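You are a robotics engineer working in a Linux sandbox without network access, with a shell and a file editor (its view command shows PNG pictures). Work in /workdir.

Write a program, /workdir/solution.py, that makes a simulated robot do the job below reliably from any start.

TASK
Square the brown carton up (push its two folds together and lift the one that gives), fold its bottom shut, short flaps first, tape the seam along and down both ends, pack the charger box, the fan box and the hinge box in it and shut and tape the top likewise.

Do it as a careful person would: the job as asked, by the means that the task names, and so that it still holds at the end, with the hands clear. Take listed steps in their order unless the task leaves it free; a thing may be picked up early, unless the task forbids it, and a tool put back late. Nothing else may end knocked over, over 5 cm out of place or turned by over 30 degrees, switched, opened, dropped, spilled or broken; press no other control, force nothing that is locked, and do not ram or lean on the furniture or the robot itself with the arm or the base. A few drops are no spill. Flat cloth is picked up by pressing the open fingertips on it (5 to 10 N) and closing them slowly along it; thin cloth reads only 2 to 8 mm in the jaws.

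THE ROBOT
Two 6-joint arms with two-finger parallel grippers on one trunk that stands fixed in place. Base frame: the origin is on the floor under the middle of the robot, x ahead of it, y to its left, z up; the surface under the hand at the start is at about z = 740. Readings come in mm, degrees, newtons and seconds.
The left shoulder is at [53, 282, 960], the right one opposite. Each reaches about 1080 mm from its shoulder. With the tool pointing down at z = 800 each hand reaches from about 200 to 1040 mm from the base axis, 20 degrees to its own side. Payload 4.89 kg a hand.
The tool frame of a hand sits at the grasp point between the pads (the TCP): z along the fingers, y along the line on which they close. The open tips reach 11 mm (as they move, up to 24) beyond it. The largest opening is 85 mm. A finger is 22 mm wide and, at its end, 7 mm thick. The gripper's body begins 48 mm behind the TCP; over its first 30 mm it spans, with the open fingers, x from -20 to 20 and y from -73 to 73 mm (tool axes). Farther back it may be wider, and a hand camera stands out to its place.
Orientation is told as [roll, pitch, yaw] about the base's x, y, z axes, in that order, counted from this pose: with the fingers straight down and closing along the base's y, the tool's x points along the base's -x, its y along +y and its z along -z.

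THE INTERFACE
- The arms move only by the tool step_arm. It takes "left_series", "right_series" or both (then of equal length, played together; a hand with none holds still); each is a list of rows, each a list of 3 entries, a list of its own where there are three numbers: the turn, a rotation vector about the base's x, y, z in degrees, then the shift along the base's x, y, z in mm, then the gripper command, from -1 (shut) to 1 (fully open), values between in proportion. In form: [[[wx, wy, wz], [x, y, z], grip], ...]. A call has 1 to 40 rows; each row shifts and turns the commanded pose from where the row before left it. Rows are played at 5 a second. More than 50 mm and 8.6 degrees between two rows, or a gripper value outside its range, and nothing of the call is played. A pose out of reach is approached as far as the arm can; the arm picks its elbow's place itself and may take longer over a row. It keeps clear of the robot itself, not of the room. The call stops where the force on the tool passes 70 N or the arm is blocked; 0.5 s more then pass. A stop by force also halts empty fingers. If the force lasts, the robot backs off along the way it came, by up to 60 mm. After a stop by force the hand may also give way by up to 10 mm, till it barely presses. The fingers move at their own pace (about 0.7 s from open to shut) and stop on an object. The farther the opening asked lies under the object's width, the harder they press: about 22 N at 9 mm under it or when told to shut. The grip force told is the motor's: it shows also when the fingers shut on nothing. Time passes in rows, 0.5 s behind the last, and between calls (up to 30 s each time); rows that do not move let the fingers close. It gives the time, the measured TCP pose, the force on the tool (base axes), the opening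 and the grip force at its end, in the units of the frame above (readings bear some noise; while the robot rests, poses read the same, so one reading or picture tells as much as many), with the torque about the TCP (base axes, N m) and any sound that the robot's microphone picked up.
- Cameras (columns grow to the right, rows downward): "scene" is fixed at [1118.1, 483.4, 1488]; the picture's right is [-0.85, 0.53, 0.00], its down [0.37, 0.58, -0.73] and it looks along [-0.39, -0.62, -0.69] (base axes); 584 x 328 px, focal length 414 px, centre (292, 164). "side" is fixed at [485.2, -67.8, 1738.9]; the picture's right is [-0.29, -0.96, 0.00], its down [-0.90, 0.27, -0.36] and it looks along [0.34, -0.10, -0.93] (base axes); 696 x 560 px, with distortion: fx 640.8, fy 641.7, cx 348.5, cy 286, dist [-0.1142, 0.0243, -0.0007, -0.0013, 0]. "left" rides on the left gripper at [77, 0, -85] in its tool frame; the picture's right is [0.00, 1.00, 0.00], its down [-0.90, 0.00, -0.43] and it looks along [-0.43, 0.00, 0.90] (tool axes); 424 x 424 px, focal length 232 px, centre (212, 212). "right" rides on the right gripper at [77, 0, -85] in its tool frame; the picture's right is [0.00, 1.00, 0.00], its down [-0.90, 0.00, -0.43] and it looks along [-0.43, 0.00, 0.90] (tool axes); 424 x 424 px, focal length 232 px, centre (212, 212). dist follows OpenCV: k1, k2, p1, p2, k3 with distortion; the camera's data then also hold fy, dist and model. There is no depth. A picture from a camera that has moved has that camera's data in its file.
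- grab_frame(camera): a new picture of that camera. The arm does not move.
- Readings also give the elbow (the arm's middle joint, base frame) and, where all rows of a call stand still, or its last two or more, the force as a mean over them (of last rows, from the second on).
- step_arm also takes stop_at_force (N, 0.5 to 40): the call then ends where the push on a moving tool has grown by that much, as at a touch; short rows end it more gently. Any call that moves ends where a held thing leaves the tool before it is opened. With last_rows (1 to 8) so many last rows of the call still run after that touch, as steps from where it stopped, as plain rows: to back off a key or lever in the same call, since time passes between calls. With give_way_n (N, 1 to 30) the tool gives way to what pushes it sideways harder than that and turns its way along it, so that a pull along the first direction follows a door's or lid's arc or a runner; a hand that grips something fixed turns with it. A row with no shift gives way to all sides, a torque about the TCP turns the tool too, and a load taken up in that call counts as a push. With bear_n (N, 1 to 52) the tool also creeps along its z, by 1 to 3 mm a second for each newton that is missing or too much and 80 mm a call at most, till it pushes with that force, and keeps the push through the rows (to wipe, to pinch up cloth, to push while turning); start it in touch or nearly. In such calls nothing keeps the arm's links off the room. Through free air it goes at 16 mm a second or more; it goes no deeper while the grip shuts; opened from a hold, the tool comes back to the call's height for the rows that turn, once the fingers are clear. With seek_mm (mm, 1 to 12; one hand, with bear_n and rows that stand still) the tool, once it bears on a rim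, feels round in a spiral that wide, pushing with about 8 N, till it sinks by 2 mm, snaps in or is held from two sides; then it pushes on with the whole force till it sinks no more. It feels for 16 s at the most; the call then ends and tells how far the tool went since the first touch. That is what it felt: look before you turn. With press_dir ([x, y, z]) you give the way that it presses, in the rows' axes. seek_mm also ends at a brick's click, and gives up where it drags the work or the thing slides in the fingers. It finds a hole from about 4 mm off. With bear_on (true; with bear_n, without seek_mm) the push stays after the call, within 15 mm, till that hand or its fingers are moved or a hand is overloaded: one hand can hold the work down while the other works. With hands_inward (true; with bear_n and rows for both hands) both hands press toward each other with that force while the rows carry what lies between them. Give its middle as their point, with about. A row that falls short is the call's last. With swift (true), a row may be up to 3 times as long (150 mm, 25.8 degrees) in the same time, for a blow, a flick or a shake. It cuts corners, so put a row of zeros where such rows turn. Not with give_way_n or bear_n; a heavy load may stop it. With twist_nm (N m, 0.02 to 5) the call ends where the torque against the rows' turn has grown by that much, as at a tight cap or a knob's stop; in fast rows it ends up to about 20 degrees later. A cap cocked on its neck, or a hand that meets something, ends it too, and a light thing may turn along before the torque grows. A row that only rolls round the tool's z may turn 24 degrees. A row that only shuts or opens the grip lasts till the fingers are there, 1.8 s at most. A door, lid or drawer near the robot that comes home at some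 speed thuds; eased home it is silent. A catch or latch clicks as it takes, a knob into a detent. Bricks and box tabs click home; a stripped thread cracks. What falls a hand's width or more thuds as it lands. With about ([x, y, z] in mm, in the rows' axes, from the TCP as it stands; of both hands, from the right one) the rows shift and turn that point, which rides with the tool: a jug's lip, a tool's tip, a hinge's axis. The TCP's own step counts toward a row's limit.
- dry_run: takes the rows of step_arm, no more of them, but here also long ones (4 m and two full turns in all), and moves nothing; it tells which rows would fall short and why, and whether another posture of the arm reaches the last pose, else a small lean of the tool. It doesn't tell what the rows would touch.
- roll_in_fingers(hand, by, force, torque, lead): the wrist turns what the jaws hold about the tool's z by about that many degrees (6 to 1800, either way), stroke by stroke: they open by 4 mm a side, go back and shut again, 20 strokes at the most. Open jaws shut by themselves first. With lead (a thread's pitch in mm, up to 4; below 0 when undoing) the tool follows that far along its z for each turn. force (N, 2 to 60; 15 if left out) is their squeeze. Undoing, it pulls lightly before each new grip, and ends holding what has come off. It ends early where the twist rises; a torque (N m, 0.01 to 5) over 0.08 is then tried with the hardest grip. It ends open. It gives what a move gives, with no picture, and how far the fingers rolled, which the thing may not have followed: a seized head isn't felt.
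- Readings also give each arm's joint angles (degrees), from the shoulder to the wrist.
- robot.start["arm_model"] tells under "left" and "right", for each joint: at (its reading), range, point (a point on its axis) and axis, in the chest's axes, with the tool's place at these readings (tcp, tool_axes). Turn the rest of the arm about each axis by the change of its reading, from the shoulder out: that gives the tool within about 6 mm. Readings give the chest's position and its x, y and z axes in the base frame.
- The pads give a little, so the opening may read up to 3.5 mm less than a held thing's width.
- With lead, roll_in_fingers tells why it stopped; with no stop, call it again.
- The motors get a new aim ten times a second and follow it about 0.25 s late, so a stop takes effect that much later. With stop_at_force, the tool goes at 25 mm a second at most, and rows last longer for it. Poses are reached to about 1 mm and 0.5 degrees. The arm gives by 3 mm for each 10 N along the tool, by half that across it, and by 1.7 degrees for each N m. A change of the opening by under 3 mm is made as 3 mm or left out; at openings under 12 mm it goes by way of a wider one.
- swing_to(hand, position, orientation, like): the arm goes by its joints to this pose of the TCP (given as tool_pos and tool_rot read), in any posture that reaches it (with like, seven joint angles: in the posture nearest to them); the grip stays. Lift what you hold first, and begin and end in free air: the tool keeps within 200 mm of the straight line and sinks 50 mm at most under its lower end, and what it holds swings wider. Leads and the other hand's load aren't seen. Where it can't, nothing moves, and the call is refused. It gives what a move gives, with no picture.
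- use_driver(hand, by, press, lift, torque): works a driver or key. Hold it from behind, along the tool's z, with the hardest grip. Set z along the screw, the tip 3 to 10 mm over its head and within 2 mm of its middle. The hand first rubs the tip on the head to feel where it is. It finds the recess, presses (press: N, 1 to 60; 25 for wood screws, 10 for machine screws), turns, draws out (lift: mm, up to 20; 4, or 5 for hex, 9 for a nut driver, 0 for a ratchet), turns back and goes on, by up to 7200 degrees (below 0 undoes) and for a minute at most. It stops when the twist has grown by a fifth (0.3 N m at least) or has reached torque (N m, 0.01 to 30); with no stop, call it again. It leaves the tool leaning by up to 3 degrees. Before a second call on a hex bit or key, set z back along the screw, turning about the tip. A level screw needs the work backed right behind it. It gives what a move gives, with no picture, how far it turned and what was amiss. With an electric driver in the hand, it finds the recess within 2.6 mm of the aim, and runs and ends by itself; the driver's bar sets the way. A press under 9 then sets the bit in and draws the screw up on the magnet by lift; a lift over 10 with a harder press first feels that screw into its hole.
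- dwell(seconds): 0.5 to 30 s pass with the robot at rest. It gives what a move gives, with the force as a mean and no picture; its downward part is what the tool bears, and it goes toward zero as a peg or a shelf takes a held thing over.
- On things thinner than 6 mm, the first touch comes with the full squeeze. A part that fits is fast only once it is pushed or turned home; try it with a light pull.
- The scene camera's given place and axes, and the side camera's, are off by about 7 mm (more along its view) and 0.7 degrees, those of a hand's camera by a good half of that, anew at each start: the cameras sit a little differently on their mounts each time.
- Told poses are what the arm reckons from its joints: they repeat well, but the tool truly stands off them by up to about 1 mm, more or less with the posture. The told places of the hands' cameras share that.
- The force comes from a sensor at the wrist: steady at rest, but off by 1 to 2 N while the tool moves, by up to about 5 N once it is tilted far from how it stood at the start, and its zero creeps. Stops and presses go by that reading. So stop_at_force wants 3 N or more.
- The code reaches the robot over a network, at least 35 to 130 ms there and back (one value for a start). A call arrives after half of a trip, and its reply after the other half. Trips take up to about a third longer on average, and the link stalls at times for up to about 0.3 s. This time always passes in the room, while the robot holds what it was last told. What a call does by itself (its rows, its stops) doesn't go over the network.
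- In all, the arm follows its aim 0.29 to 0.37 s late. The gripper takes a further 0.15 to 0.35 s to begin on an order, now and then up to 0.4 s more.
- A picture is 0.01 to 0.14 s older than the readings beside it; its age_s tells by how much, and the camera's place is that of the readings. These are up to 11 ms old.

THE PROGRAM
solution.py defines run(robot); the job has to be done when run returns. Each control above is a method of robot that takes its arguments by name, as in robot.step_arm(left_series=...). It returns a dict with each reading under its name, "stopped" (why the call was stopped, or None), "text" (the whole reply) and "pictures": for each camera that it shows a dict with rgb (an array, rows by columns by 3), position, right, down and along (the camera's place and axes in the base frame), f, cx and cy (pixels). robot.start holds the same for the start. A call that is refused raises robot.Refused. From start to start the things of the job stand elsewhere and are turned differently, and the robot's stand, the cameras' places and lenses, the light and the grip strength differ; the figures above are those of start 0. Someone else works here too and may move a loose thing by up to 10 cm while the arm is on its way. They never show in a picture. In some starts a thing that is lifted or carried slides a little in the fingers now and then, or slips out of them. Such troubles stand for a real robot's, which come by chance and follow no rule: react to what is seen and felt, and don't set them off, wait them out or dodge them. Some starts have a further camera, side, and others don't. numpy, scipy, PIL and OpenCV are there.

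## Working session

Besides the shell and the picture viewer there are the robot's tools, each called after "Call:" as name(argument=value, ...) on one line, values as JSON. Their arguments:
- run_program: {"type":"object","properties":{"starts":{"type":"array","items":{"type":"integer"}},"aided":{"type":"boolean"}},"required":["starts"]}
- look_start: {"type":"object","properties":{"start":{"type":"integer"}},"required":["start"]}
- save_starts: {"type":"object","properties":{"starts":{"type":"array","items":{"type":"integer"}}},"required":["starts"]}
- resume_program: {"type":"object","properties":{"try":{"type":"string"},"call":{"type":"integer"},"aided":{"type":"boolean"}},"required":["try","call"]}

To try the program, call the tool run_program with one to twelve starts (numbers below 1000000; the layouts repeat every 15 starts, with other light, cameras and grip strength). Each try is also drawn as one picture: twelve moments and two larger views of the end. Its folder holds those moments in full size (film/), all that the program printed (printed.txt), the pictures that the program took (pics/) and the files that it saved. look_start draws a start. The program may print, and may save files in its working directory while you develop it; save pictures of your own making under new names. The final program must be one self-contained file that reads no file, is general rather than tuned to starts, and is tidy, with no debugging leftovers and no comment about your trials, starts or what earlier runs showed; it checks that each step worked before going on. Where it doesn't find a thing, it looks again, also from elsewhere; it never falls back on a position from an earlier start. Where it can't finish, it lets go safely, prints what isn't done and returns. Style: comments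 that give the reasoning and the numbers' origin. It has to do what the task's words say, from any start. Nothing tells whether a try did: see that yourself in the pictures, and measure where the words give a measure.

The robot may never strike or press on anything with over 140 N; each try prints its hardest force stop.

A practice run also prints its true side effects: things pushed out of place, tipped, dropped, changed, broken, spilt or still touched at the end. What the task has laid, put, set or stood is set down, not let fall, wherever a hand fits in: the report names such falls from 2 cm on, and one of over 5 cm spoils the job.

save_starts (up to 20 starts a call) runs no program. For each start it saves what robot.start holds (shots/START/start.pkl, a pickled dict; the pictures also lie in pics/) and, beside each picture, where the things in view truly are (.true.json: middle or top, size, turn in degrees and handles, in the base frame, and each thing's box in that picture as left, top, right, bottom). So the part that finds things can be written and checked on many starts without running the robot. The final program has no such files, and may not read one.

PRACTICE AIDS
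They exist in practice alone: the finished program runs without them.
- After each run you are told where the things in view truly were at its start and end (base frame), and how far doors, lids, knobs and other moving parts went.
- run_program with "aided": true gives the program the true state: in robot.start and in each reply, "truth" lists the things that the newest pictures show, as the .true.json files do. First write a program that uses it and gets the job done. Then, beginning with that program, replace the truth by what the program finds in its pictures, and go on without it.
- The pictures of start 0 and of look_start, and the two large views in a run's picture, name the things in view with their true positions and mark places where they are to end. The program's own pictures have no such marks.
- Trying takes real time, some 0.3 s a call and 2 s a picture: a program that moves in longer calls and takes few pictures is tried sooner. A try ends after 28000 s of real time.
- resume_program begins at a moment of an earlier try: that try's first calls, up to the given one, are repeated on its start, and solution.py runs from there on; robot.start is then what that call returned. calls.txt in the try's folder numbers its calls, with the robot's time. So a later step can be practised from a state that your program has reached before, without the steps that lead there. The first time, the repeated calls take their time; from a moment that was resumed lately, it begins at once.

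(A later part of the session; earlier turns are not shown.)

```bash
cd /workdir && ls && wc -l src/*.py dev/*.py
```

```text
__pycache__
dev
pics
runs
shots
solution.py
src
start0
tmp
  117 src/a_base.py
   51 src/b_kin.py
  105 src/c_arms.py
  145 src/d_view.py
  147 src/e_things.py
   67 src/f_poses.py
  319 src/g_job.py
    6 src/z_run.py
  105 dev/base.py
   12 dev/build.py
   19 dev/cam.py
   24 dev/col.py
   35 dev/col2.py
   11 dev/crop.py
   13 dev/e1.py
   18 dev/e10.py
   22 dev/e2.py
   23 dev/e3.py
   16 dev/e4.py
   27 dev/e5.py
    9 dev/e6.py
   14 dev/e7.py
   23 dev/e8.py
   30 dev/e9.py
   16 dev/gunlib.py
   65 dev/hook.py
  109 dev/job.py
   32 dev/kin.py
   34 dev/kin_num.py
   21 dev/lay.py
   13 dev/m.py
   14 dev/mo.py
    9 dev/off.py
   26 dev/p1.py
   15 dev/t1.py
   30 dev/t2.py
   25 dev/v.py
 1767 total
```

```bash
cd /workdir && cat src/a_base.py src/b_kin.py src/c_arms.py
```

```text
"""Square up the flat carton, close and tape its bottom, pack the three boxes, close and tape its top.

Units are mm, degrees and newtons, in the robot's base frame.  Things are found with the two hand
cameras by fitting their outlines; heights and the last millimetres come from the wrist's force.
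"""
from typing import NamedTuple

import cv2
import numpy as np
from scipy.optimize import minimize
from scipy.spatial.transform import Rotation

X, Y, Z = np.eye(3)
HANDS = ('left', 'right')
TABLE = 740.0                       # height of the bench, from the task


class Trouble(Exception):
    """A step has not worked."""


# ---------------------------------------------------------------- geometry

def vec(*values):
    return np.array(values, float)


def unit(v):
    return v / np.linalg.norm(v)


def cos_sin(degrees):
    return np.cos(np.radians(degrees)), np.sin(np.radians(degrees))


def heading(yaw):
    """The level direction at this yaw."""
    return vec(*cos_sin(yaw), 0)


def yaw_of(direction):
    return np.degrees(np.arctan2(direction[1], direction[0]))


def wrap(degrees, period=360):
    return (degrees + period / 2) % period - period / 2


def turn(axis, degrees):
    return Rotation.from_rotvec(unit(axis) * np.radians(degrees)).as_matrix()


def turn_between(R0, R1):
    """The rotation vector, in degrees, that takes R0 to R1."""
    return np.degrees(Rotation.from_matrix(R1 @ R0.T).as_rotvec())


def tilted(direction, toward, degrees):
    """A direction leant by so many degrees toward another one, square to it."""
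    c, s = cos_sin(degrees)
    return direction * c + toward * s


def tool_axes(fingers, camera_side):
    """Tool axes with z along `fingers` and x, where the camera stands out, toward `camera_side`."""
    z = unit(fingers)
    x = unit(camera_side - z * (camera_side @ z))
    return np.column_stack([x, np.cross(z, x), z])


def cuboid(low, high):
    return np.array([(x, y, z) for x in (low[0], high[0]) for y in (low[1], high[1]) for z in (low[2], high[2])], float)


class Pose(NamedTuple):
    """A place and three axes (the columns of R)."""
    p: np.ndarray
    R: np.ndarray

    @staticmethod
    def level(x, y, yaw, z=TABLE):
        return Pose(vec(x, y, z), turn(Z, yaw))

    @staticmethod
    def placing(local, point, R):
        """The pose with axes R whose own point `local` lies at `point`."""
        return Pose(point - R @ local, R)

    def __add__(self, shift):
        return Pose(self.p + shift, self.R)

    def __matmul__(self, inner):
        return Pose(self.at(inner.p), self.R @ inner.R)

    def at(self, local):
        return self.p + np.asarray(local, float) @ self.R.T

    def local(self, point):
        return (point - self.p) @ self.R

    def inverse(self):
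        return Pose(-self.p @ self.R, self.R.T)

    @property
    def yaw(self):
        return yaw_of(self.R[:, 0])


def best_near(score, start, steps):
    """The arguments near `start` at which `score` is highest; `steps` gives their scales."""
    best, steps = np.array(start, float), np.array(steps, float)
    for scale in (1.0, 0.3):                # the second round gets out of a collapsed simplex
        simplex = np.vstack([np.zeros(len(best)), np.eye(len(best)) * scale])
        found = minimize(lambda k: -score(best + k * steps), simplex[0], method='Nelder-Mead',
                         options=dict(initial_simplex=simplex, xatol=0.02, fatol=np.inf, maxfev=400))
        best = best + found.x * steps
    return best


# ---------------------------------------------------------------- the arms' reach

# Lengths and joint ranges are those of robot.start["arm_model"], for the right arm; the left one is its mirror image.
SHOULDER = vec(60, -420, 960)
UPPER_ARM, FOREARM, WRIST_ASIDE, WRIST_LINK, HAND_LENGTH = 425.0, 392.0, 134.0, 100.0, 242.0
JOINT_LOW, JOINT_HIGH = vec(-170, -95, 2, -66, -170, -175), vec(170, 112, 164, 273, 170, 175)


def as_right(hand, pose):
    mirror = np.diag([1.0, 1.0 if hand == 'right' else -1.0, 1.0])
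    return Pose(mirror @ pose.p, mirror @ pose.R @ mirror)


def tool_turn(hand, joints):
    """The tool's axes at these joint angles."""
    swing, lift, elbow, bend, tilt, roll = joints
    ahead, aside = heading(swing), heading(swing + 90)
    link = tilted(Z, ahead, lift + elbow - bend + 90)
    z = tilted(aside, np.cross(aside, link), tilt)
    return as_right(hand, Pose(np.zeros(3), tool_axes(z, tilted(-link, np.cross(link, z), roll)))).R


def joints_for(hand, pose):
    """The joint angles for a tool pose, with the elbow up as at the start, or None where it is out of reach."""
    p, R = as_right(hand, pose)
    z = R[:, 2]
    wrist = p - HAND_LENGTH * z - SHOULDER
    radius = np.hypot(*wrist[:2])
    if radius <= WRIST_ASIDE:
        return None
    swing = yaw_of(wrist) - np.degrees(np.arcsin(WRIST_ASIDE / radius))
    ahead, aside = heading(swing), heading(swing + 90)
    link = unit(np.cross(z, aside))
    out, up = (wrist - WRIST_LINK * link) @ ahead, (wrist - WRIST_LINK * link)[2]
    cosine = (out ** 2 + up ** 2 - UPPER_ARM ** 2 - FOREARM ** 2) / (2 * UPPER_ARM * FOREARM)
    if abs(cosine) > 1:
        return None
    elbow = np.degrees(np.arccos(cosine))
    lift = yaw_of((up, out)) - yaw_of(vec(UPPER_ARM, 0) + FOREARM * vec(*cos_sin(elbow)))
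    bend = wrap(lift + elbow + 90 - yaw_of((link[2], link @ ahead)) - 104) + 104
    joints = vec(swing, lift, elbow, bend, yaw_of((z @ aside, z @ np.cross(aside, link))),
                 yaw_of((-R[:, 0] @ link, R[:, 0] @ np.cross(link, z))))
    return joints if np.all((joints >= JOINT_LOW) & (joints <= JOINT_HIGH)) else None


def reaches(hand, *poses):
    """Whether the arm gets to all these poses with its elbow still bent and some roll to spare."""
    found = [joints_for(hand, pose) for pose in poses]
    return all(joints is not None and joints[2] > 14 and abs(joints[5]) < 170 for joints in found)


# ---------------------------------------------------------------- moving

OPEN, SHUT = 85.0, 0.0


def tip_length(gap):
    """How far the fingertips stand beyond the TCP: they swing forward as they close."""
    return float(np.interp(gap, (0, 20, 40, 60, 75, 85), (23.8, 23.6, 22.3, 19.0, 15.0, 11.0)))


class Slipped(Trouble):
    """A held thing has left the fingers."""


class Arms:
    """Turns wanted poses into the rows of step_arm, which count from the pose last commanded."""

    def __init__(self, robot):
        self.robot, self.reading = robot, robot.start
        self.gap = dict.fromkeys(HANDS, OPEN)
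        self.aim = {hand: self.pose(hand) for hand in HANDS}
        self.heard = ''

    def pose(self, hand):
        axes = Rotation.from_euler('xyz', self.reading[hand + '_tool_rot'], degrees=True).as_matrix()
        return Pose(vec(*self.reading[hand + '_tool_pos']), axes @ np.diag([-1.0, 1.0, -1.0]))

    def force(self, hand):
        return vec(*self.reading[hand + '_ft_force'])

    def opening(self, hand):
        return self.reading[hand + '_finger_gap']

    def note(self, reading):
        self.reading = reading
        self.heard += ''.join(line for line in reading['text'].splitlines() if line.startswith('heard'))

    def settle(self, *free_hands):
        """Lets the arms come to rest, and counts the next moves of hands that touch nothing from where they are."""
        self.note(self.robot.dwell(seconds=0.5))
        for hand in free_hands:
            self.aim[hand] = self.pose(hand)

    def move(self, step=48.0, swing=8.4, still=0, touch=None, left=None, right=None, **options):
        """Moves the hands together through their poses (one, or a list each), `step` mm and `swing` degrees a row.

        With `touch` the move ends where the force grows by so much; the result tells whether it did.
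        """
        paths = {hand: [path] if isinstance(path, Pose) else list(path)
                 for hand, path in zip(HANDS, (left, right)) if path is not None}
        rows, last = {hand: [] for hand in paths}, {hand: self.aim[hand] for hand in paths}
        grip = {hand: float(np.clip(self.gap[hand] / OPEN * 2 - 1, -1, 1)) for hand in paths}
        for poses in zip(*paths.values()):
            legs = {hand: (turn_between(last[hand].R, pose.R), pose.p - last[hand].p) for hand, pose in zip(paths, poses)}
            count = max(int(np.ceil(max(np.linalg.norm(spin) / swing, np.linalg.norm(shift) / step, 0.01)))
                        for spin, shift in legs.values())
            for hand, (spin, shift) in legs.items():
                rows[hand] += [[(spin / count).tolist(), (shift / count).tolist(), grip[hand]]] * count
            last = dict(zip(paths, poses))
        for hand in paths:
            rows[hand] += [[[0, 0, 0], [0, 0, 0], grip[hand]]] * still
        if touch:
            options['stop_at_force'] = touch
        for first in range(0, max(map(len, rows.values())), 40):
            self.note(self.robot.step_arm(**{hand + '_series': rows[hand][first:first + 40] for hand in paths}, **options))
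            stopped = self.reading['stopped']
            if stopped:
                self.aim = {hand: self.pose(hand) for hand in HANDS}     # a stop relaxes both hands
                if touch and 'as was asked' in stopped:
                    return True
                raise (Slipped if 'left the' in stopped else Trouble)(stopped)
        for hand in paths:
            self.aim[hand] = self.pose(hand) if 'bear_n' in options else last[hand]
        for hand in paths:
            if np.linalg.norm(self.pose(hand).p - self.aim[hand].p) > 20:
                self.settle(hand)
                if np.linalg.norm(self.pose(hand).p - last[hand].p) > 20:
                    raise Trouble(f'the {hand} hand fell short of its pose')
        return False

    def shift(self, left=None, right=None, **options):
        """Moves the hands straight by these vectors."""
        return self.move(**{hand: self.aim[hand] + by for hand, by in zip(HANDS, (left, right)) if by is not None}, **options)

    def travel(self, left=None, right=None, **options):
        """Takes the hands straight to far poses, turning them the way round that the joints allow."""
        goals = {hand: goal for hand, goal in zip(HANDS, (left, right)) if goal is not None}
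        ends = {}
        for hand, goal in goals.items():
            ends[hand] = np.delete(self.reading[hand + '_joint angles'], 2), joints_for(hand, goal)
            if ends[hand][1] is None:
                raise Trouble(f'a pose is out of the {hand} hand\'s reach')
        count = int(max(max(np.abs(end - start).max() / 7, np.linalg.norm(goals[hand].p - self.aim[hand].p) / 45)
                        for hand, (start, end) in ends.items())) + 1
        return self.move(**{hand: [Pose(p, tool_turn(hand, joints)) for p, joints in
                                   zip(np.linspace(self.aim[hand].p, goals[hand].p, count + 1)[1:],
                                       np.linspace(start, end, count + 1)[1:])]
                            for hand, (start, end) in ends.items()}, **options)

    def grip(self, hand, gap):
        """Sets the opening and waits for the fingers."""
        self.gap[hand] = gap
        self.shift(**{hand: np.zeros(3)}, still=3)
```

```bash
cd /workdir && cat src/d_view.py src/e_things.py
```

```text
# ---------------------------------------------------------------- pictures

CAMERA_AT = vec(77, 0, -85)         # in the tool frame, from the task
CAMERA_AXES = tool_axes(vec(-0.43, 0, 0.9027), X)

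# Colours as (log red/green, log blue/green) against the grey of the bench, and the spread of hue allowed.
COLOURS = {'brown': ((0.25, -0.32), 20), 'red': ((0.90, -0.08), 22),
           'yellow': ((0.15, -1.10), 13), 'blue': ((-0.50, 0.46), 22)}


def watching(target, distance, slant, yaw=0.0):
    """The tool pose from which the camera sees `target` from `distance`, `slant` degrees off the vertical.

    The camera aims 17 degrees past it, since the fingers fill the lower part of the picture.
    """
    ahead = heading(yaw)
    axes = tool_axes(tilted(-Z, ahead, slant + 17), -ahead) @ CAMERA_AXES.T
    return Pose.placing(CAMERA_AT, target - distance * tilted(-Z, ahead, slant), axes)


def tool_of(picture):
    """The pose of the tool that carries the camera."""
    axes = np.column_stack([-vec(*picture['down']), picture['right'], picture['along']]) @ CAMERA_AXES.T
    return Pose.placing(CAMERA_AT, vec(*picture['position']), axes)


class View:
    """A hand camera's picture, with the camera's true place and its colour cast taken out."""
    FINE = 3                                # outlines are drawn at a third of a pixel

    def __init__(self, picture, shift=np.zeros(3), cast=None):
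        self.axes = np.column_stack([picture[k] for k in ('right', 'down', 'along')]).astype(float)
        self.tool = tool_of(picture)
        self.eye = self.tool.at(CAMERA_AT + shift)
        self.focal, self.centre = picture['f'], vec(picture['cx'], picture['cy']) - 0.5
        log = np.log(cv2.GaussianBlur(picture['rgb'].astype(np.float32), (0, 0), 0.6) + 4)
        chroma = log[..., [0, 2]] - log[..., [1]]
        self.bright = log[..., 1]
        plain = (self.bright > np.log(60)) & (np.linalg.norm(chroma - (0 if cast is None else cast), axis=2) < 0.25)
        self.cast = np.median(chroma[plain], axis=0) if cast is None else cast
        self.chroma = chroma - self.cast
        self.grey = np.median(self.bright[plain]) if plain.mean() > 0.05 else np.median(self.bright)
        # The grippers are black: wide patches under 45 % of the bench's brightness hide what is behind.
        dark = (log.max(axis=2) < self.grey - 0.8) & (np.linalg.norm(self.chroma, axis=2) < 0.22)
        self.hidden = cv2.dilate(cv2.morphologyEx(dark.astype(np.uint8), cv2.MORPH_OPEN, np.ones((7, 7))),
                                 np.ones((5, 5))) > 0

    def pixels(self, points, shift=0):
        local = (points - self.eye - shift) @ self.axes
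        return self.centre + self.focal * local[..., :2] / np.maximum(local[..., 2:], 1)

    def sample(self, image, pixels, outside=0.0):
        u, v = np.moveaxis(np.atleast_3d(pixels.astype(np.float32).T).T, -1, 0)
        return cv2.remap(image, u, v, cv2.INTER_LINEAR, borderValue=float(outside))

    def likenesses(self, colour):
        """Maps that are +1 where the picture has this colour, -1 where not, and 0 where nothing is seen.

        White card is 15 to 50 % brighter than the bench, as the light falls, so it gets a map for each of
        several levels.  A closing takes the print off the small boxes.
        """
        def unprinted(image):
            return cv2.morphologyEx(image, cv2.MORPH_CLOSE, np.ones((11, 11)))

        if colour == 'white':
            over = np.where(np.linalg.norm(self.chroma, axis=2) < 0.15, self.bright - self.grey, -0.3)
            maps = [(unprinted(over.astype(np.float32)) - level) / 0.05 for level in np.arange(0, 0.5, 0.08)]
        else:
            chroma, spread = COLOURS[colour]
            share = self.chroma @ np.float32(chroma) / np.dot(chroma, chroma)
            hue = np.degrees(np.arctan2(self.chroma[..., 1], self.chroma[..., 0]))
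            share[np.abs(wrap(hue - yaw_of(chroma))) > spread] = 0
            maps = [4 * (unprinted(share) if colour in ('yellow', 'blue') else share) - 2]
        return [np.where(self.hidden, 0, likeness.clip(-1, 1)).astype(np.float32) for likeness in maps]

    def from_above(self, image, low, high, z, step, outside=0.0):
        """The image as a map of the level z: rows run along x and columns along y from `low`."""
        x, y = np.meshgrid(np.arange(low[0], high[0], step), np.arange(low[1], high[1], step), indexing='ij')
        return self.sample(image, self.pixels(np.dstack([x, y, np.full_like(x, z, float)])), outside)

    def outline(self, parts, corner, shape):
        """The silhouette of convex parts, each given by its corners, in a window of fine pixels."""
        mask = np.zeros(shape, np.uint8)
        for part in parts:
            fine = (self.pixels(part) - corner + 0.5) * self.FINE - 0.5
            cv2.fillConvexPoly(mask, cv2.convexHull(np.round(fine.clip(-2e4, 2e4) * 16).astype(np.int32)), 1, shift=4)
        return mask

    def fit(self, likeness, model, start, steps):
        """Moves model(arguments), a list of convex parts, till it covers the colour best.

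        Gives the arguments and how well they agree with the picture: the colour's mean likeness inside
        the silhouette less that in a rim round it, halved, so 1 at best.  What is out of sight counts as 0.
        """
        def covered(arguments):
            mask = self.outline(model(arguments), low, window.shape)
            return cv2.mean(window, mask)[0] * cv2.countNonZero(mask)

        best, size = np.array(start, float), likeness.shape[::-1]
        for _ in range(4):                  # a round sees only 40 pixels beyond the outline it starts from
            before = self.pixels(np.vstack(model(best)))
            low = np.clip(before.min(axis=0) - 40, 0, size).astype(int)
            high = np.clip(before.max(axis=0) + 40, 0, size).astype(int)
            if np.any(high - low < 8):
                return best, 0.0
            window = cv2.resize(likeness[low[1]:high[1], low[0]:high[0]], None, fx=self.FINE, fy=self.FINE)
            best = best_near(covered, best, steps)
            if np.abs(self.pixels(np.vstack(model(best))) - before).max() < 20:
                break
        inside = self.outline(model(best), low, window.shape)
        rim = cv2.dilate(inside, np.ones((9 * self.FINE,) * 2)) - cv2.dilate(inside, np.ones((3 * self.FINE,) * 2))
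        seen = (window != 0).astype(np.uint8)
        return best, (cv2.mean(window, inside & seen)[0] - cv2.mean(window, rim & seen)[0]) / 2


def camera_shift(pictures):
    """How far a camera truly sits from its told place, in tool axes, from pictures of its own open pads.

    A pad's dark face is 21 by 37 mm, lies 42.6 off the middle and ends 11 beyond the TCP; its grey back is
    5 thick.  At 11 cm a pixel is half a millimetre, so these edges give the place to about a millimetre.
    """
    view = View(pictures[0])
    tool = view.tool
    points, to_light = [], []
    for side in (vec(1, 1, 1), vec(1, -1, 1)):
        for start, end, lighter in (((10.5, 43.6, 11), (10.5, 48.6, 11), Z), ((8, 42.6, 11), (-8, 42.6, 11), Z - Y),
                                    ((-10.5, 42.6, 6), (-10.5, 42.6, -22), -Y), ((10.5, 44.3, 8), (10.5, 44.3, -22), Y),
                                    ((10.5, 44.6, -26.3), (10.5, 48.6, -26.3), Z)):
            a, b, beside = view.pixels(tool.at(np.array([start, end, start + lighter]) * side))
            normal = unit(vec(b[1] - a[1], a[0] - b[0]))
            points += list(tool.at(np.linspace(start, end, 12) * side))
            to_light += [normal * np.sign(normal @ (beside - a))] * 12
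    points, to_light = np.array(points), np.array(to_light)
    bright = np.mean([View(picture).bright for picture in pictures], axis=0)    # the pads stay, the room blurs

    def contrast(shift, *reaches):
        pixels = view.pixels(points, tool.R @ shift)
        return sum(np.tanh(2 * (view.sample(bright, pixels + k * to_light) - view.sample(bright, pixels - k * to_light))).mean()
                   for k in reaches)

    grid = [CAMERA_AXES @ vec(x, y, z) for x in range(-12, 13, 2) for y in range(-12, 13, 2) for z in range(-27, 28, 3)]
    shift = best_near(lambda s: contrast(s, 1, 2.5), max(grid, key=lambda s: contrast(s, 3)), (1, 1, 2))
    return best_near(lambda s: contrast(s, 0.8), shift, (0.3, 0.3, 0.5)) - vec(0.6, 0, 0.6)   # blur widens the pads


# ---------------------------------------------------------------- the things

class Shape(NamedTuple):
    """What is seen of a thing: convex parts of one colour, in its own frame, which stands on the bench."""
    colour: str
    parts: list
    top: float                      # the height of its main outline
    period: int = 360               # it looks the same after this turn


def disc(x, y, z, radius):
    return np.array([vec(x, y, z) + radius * heading(angle) for angle in range(0, 360, 15)])


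# The carton, as measured.  Its frame has x along the long walls and y across them.
BOARD = 3.3
LONG, WIDE = 220.0, 150.0           # inside
HALF_LONG, HALF_WIDE = LONG / 2 + BOARD, WIDE / 2 + BOARD
SHORT_HINGE, LONG_HINGE = 47.0, 51.0        # from the walls' middle to the creases of the flaps
FLAP = 76.0
RIM = LONG_HINGE + BOARD / 2        # from the walls' middle to a shut face
ON_FLAPS = LONG_HINGE + FLAP        # height of the middle when it stands on its open flaps

# Flat, it is two layers, each a long and a short wall with their flaps; the origin is the left fold.
FLAT = Shape('brown', [cuboid((0, -ON_FLAPS, 0), (LONG, ON_FLAPS, 3.3)),
                       cuboid((LONG, -123, 3), (LONG + WIDE, 123, 6)),
                       cuboid((0, -123, 4), (WIDE, 123, 8)),
                       cuboid((WIDE, -ON_FLAPS, 9), (LONG + WIDE, ON_FLAPS, 12.6))], 8)

# The boxes, in the order of packing: the biggest lies lowest.  Only the top of the white one is
# brighter than the bench.
BOX_SIZE = {'charger box': vec(100, 55, 36), 'fan box': vec(80, 56, 24), 'hinge box': vec(85, 42, 26)}
BOX_COLOUR = {'charger box': 'white', 'fan box': 'blue', 'hinge box': 'yellow'}


def box_shape(name, size):
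    foot = size[2] if BOX_COLOUR[name] == 'white' else 0
    return Shape(BOX_COLOUR[name], [cuboid((-size[0] / 2, -size[1] / 2, foot), size * (0.5, 0.5, 1))], size[2], 180)


# The tape gun lies on its side.  Its frame has the origin in the middle of the handle, x toward the
# roller and z along the roller's axle.  The handle and the hub of the roll are red.
GUN_MIDDLE = 29.0                   # height of the handle's middle over the bench
ROLLER, ROLLER_RADIUS = vec(235.4, -33.7, 0), 11.0
GUN_RED = [np.vstack([cuboid((-56, -11, -11), (64, 11, 11)), cuboid((-53, -5, -18), (61, 5, 18))]), disc(129, 26, 24.5, 37.5)]
GUN = Shape('red', [part + GUN_MIDDLE * Z for part in GUN_RED], 48)


def fit_on_bench(view, shape, guess, likenesses=None):
    """The level pose near `guess` at which the shape is seen, and how well it agrees (1 at best)."""
    size = np.ptp(np.vstack(shape.parts), axis=0).max()

    def model(k):
        pose = Pose.level(*k, guess.p[2])
        return [pose.at(part) for part in shape.parts]

    fits = [view.fit(likeness, model, (*guess.p[:2], guess.yaw), (6, 6, 700 / size))
            for likeness in likenesses or view.likenesses(shape.colour)]
    found, agreement = max(fits, key=lambda fit: fit[1])
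    return Pose.level(*found, guess.p[2]), agreement


def search_bench(view, shape, low=(540, -800), high=(1120, 300), yaws=None):
    """Looks for a low thing anywhere between two corners, by laying its plan over a map of its colour."""
    step = 4.0
    plan = np.vstack(shape.parts)[:, :2]
    middle = vec(*(plan.min(axis=0) + plan.max(axis=0)) / 2, 0)
    reach = int(np.linalg.norm(plan - middle[:2], axis=1).max() / step) + 5
    likenesses = view.likenesses(shape.colour)
    charts = [view.from_above(likeness, low, high, TABLE + shape.top, step) for likeness in likenesses]
    found = []
    for yaw in range(0, shape.period, 10) if yaws is None else yaws:
        inside = np.zeros((2 * reach + 1,) * 2, np.uint8)
        for part in shape.parts:
            cells = ((part - middle) @ turn(Z, yaw).T)[:, 1::-1] / step + reach
            cv2.fillConvexPoly(inside, cv2.convexHull(np.round(cells * 16).astype(np.int32)), 1, shift=4)
        rim = cv2.dilate(inside, np.ones((7, 7))) - inside
        for likeness, chart in zip(likenesses, charts):
            score = cv2.filter2D(chart, -1, inside / inside.sum() - rim / rim.sum(), borderType=cv2.BORDER_CONSTANT)
            place = low + step * vec(*np.unravel_index(score.argmax(), score.shape))
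            found.append((score.max(), Pose.placing(middle, vec(*place, TABLE), turn(Z, yaw)), likeness))
    found.sort(key=lambda item: -item[0])
    return max((fit_on_bench(view, shape, pose, [likeness]) for _, pose, likeness in found[:5]), key=lambda fit: fit[1])


def step_along_x(view, low, high):
    """The x, between two corners, at which the bench's level turns lighter across the whole strip."""
    plain = np.where(view.hidden | (np.linalg.norm(view.chroma, axis=2) > 0.15), np.nan, view.bright)
    chart = view.from_above(plain.astype(np.float32), low, high, TABLE, 2.0, np.nan)
    rise = np.nan_to_num(chart[4:] - chart[:-4]).clip(-0.2, 0.2).mean(axis=1)
    return low[0] + 2.0 * (rise.argmax() + 2)


class Stance(NamedTuple):
    """How the squared carton rests: standing or lying, and which of its two ends (lower or nearer first) are shut."""
    standing: bool
    shut: tuple

    def reach(self, end):
        return RIM if self.shut[end] else ON_FLAPS

    @property
    def depth(self):
        """From the middle of the walls down to the bench."""
        return self.reach(0) if self.standing else HALF_WIDE

    def tipped(self):
        """After a quarter turn that takes its upper side away from the robot."""
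        return Stance(not self.standing, self.shut if self.standing else self.shut[::-1])

    def shape(self, skew=0.0):
        """Four walls with their open flaps and the shut ends, with the end walls `skew` degrees out of square."""
        def span(short):
            return [RIM if shut else ON_FLAPS - 4 * short for shut in self.shut]

        parts = [cuboid((-HALF_LONG, side * WIDE / 2, -span(0)[0]), (HALF_LONG, side * HALF_WIDE, span(0)[1])) for side in (-1, 1)]
        parts += [cuboid((side * LONG / 2, -HALF_WIDE, -span(1)[0]), (side * HALF_LONG, HALF_WIDE, span(1)[1])) for side in (-1, 1)]
        parts += [cuboid((-HALF_LONG, -HALF_WIDE, z), (HALF_LONG, HALF_WIDE, z)) for z, shut in zip((-RIM, RIM), self.shut) if shut]
        axes = (np.eye(3) if self.standing else turn(X, -90)) @ np.array([[1, np.tan(np.radians(skew)), 0], Y, Z])
        return Shape('brown', [part @ axes.T + self.depth * Z for part in parts], self.depth, 180)


def fit_carton(view, stance, guess):
    """The carton's level pose, its skew and the agreement.  Only a tube with both ends open can be skew."""
    tube = not any(stance.shut)

    def model(k):
        pose = Pose.level(*k[:3])
        return [pose.at(part) for part in stance.shape(k[3] if tube else 0).parts]

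    found, agreement = view.fit(view.likenesses('brown')[0], model, (*guess.p[:2], guess.yaw, 0)[:3 + tube], (8, 8, 4, 4)[:3 + tube])
    return Pose.level(*found[:3]), found[3] if tube else 0.0, agreement


def outline_points(pose, low, high):
    """Points at most a centimetre apart round a rectangle on the bench."""
    corners = [vec(low[0], low[1], 0), vec(high[0], low[1], 0), vec(high[0], high[1], 0), vec(low[0], high[1], 0)]
    return pose.at(np.vstack([np.linspace(a, b, int(np.linalg.norm(b - a) / 10) + 2) for a, b in zip(corners, np.roll(corners, 1, 0))]))


def clearance(points, pose, low, high):
    """How far the nearest point lies outside a rectangle on the bench; below 0 it lies that far inside."""
    local = pose.local(points)[:, :2]
    beyond = np.maximum(low - local, local - high)
    return (np.linalg.norm(beyond.clip(0), axis=1) + beyond.max(axis=1).clip(None, 0)).min()
```

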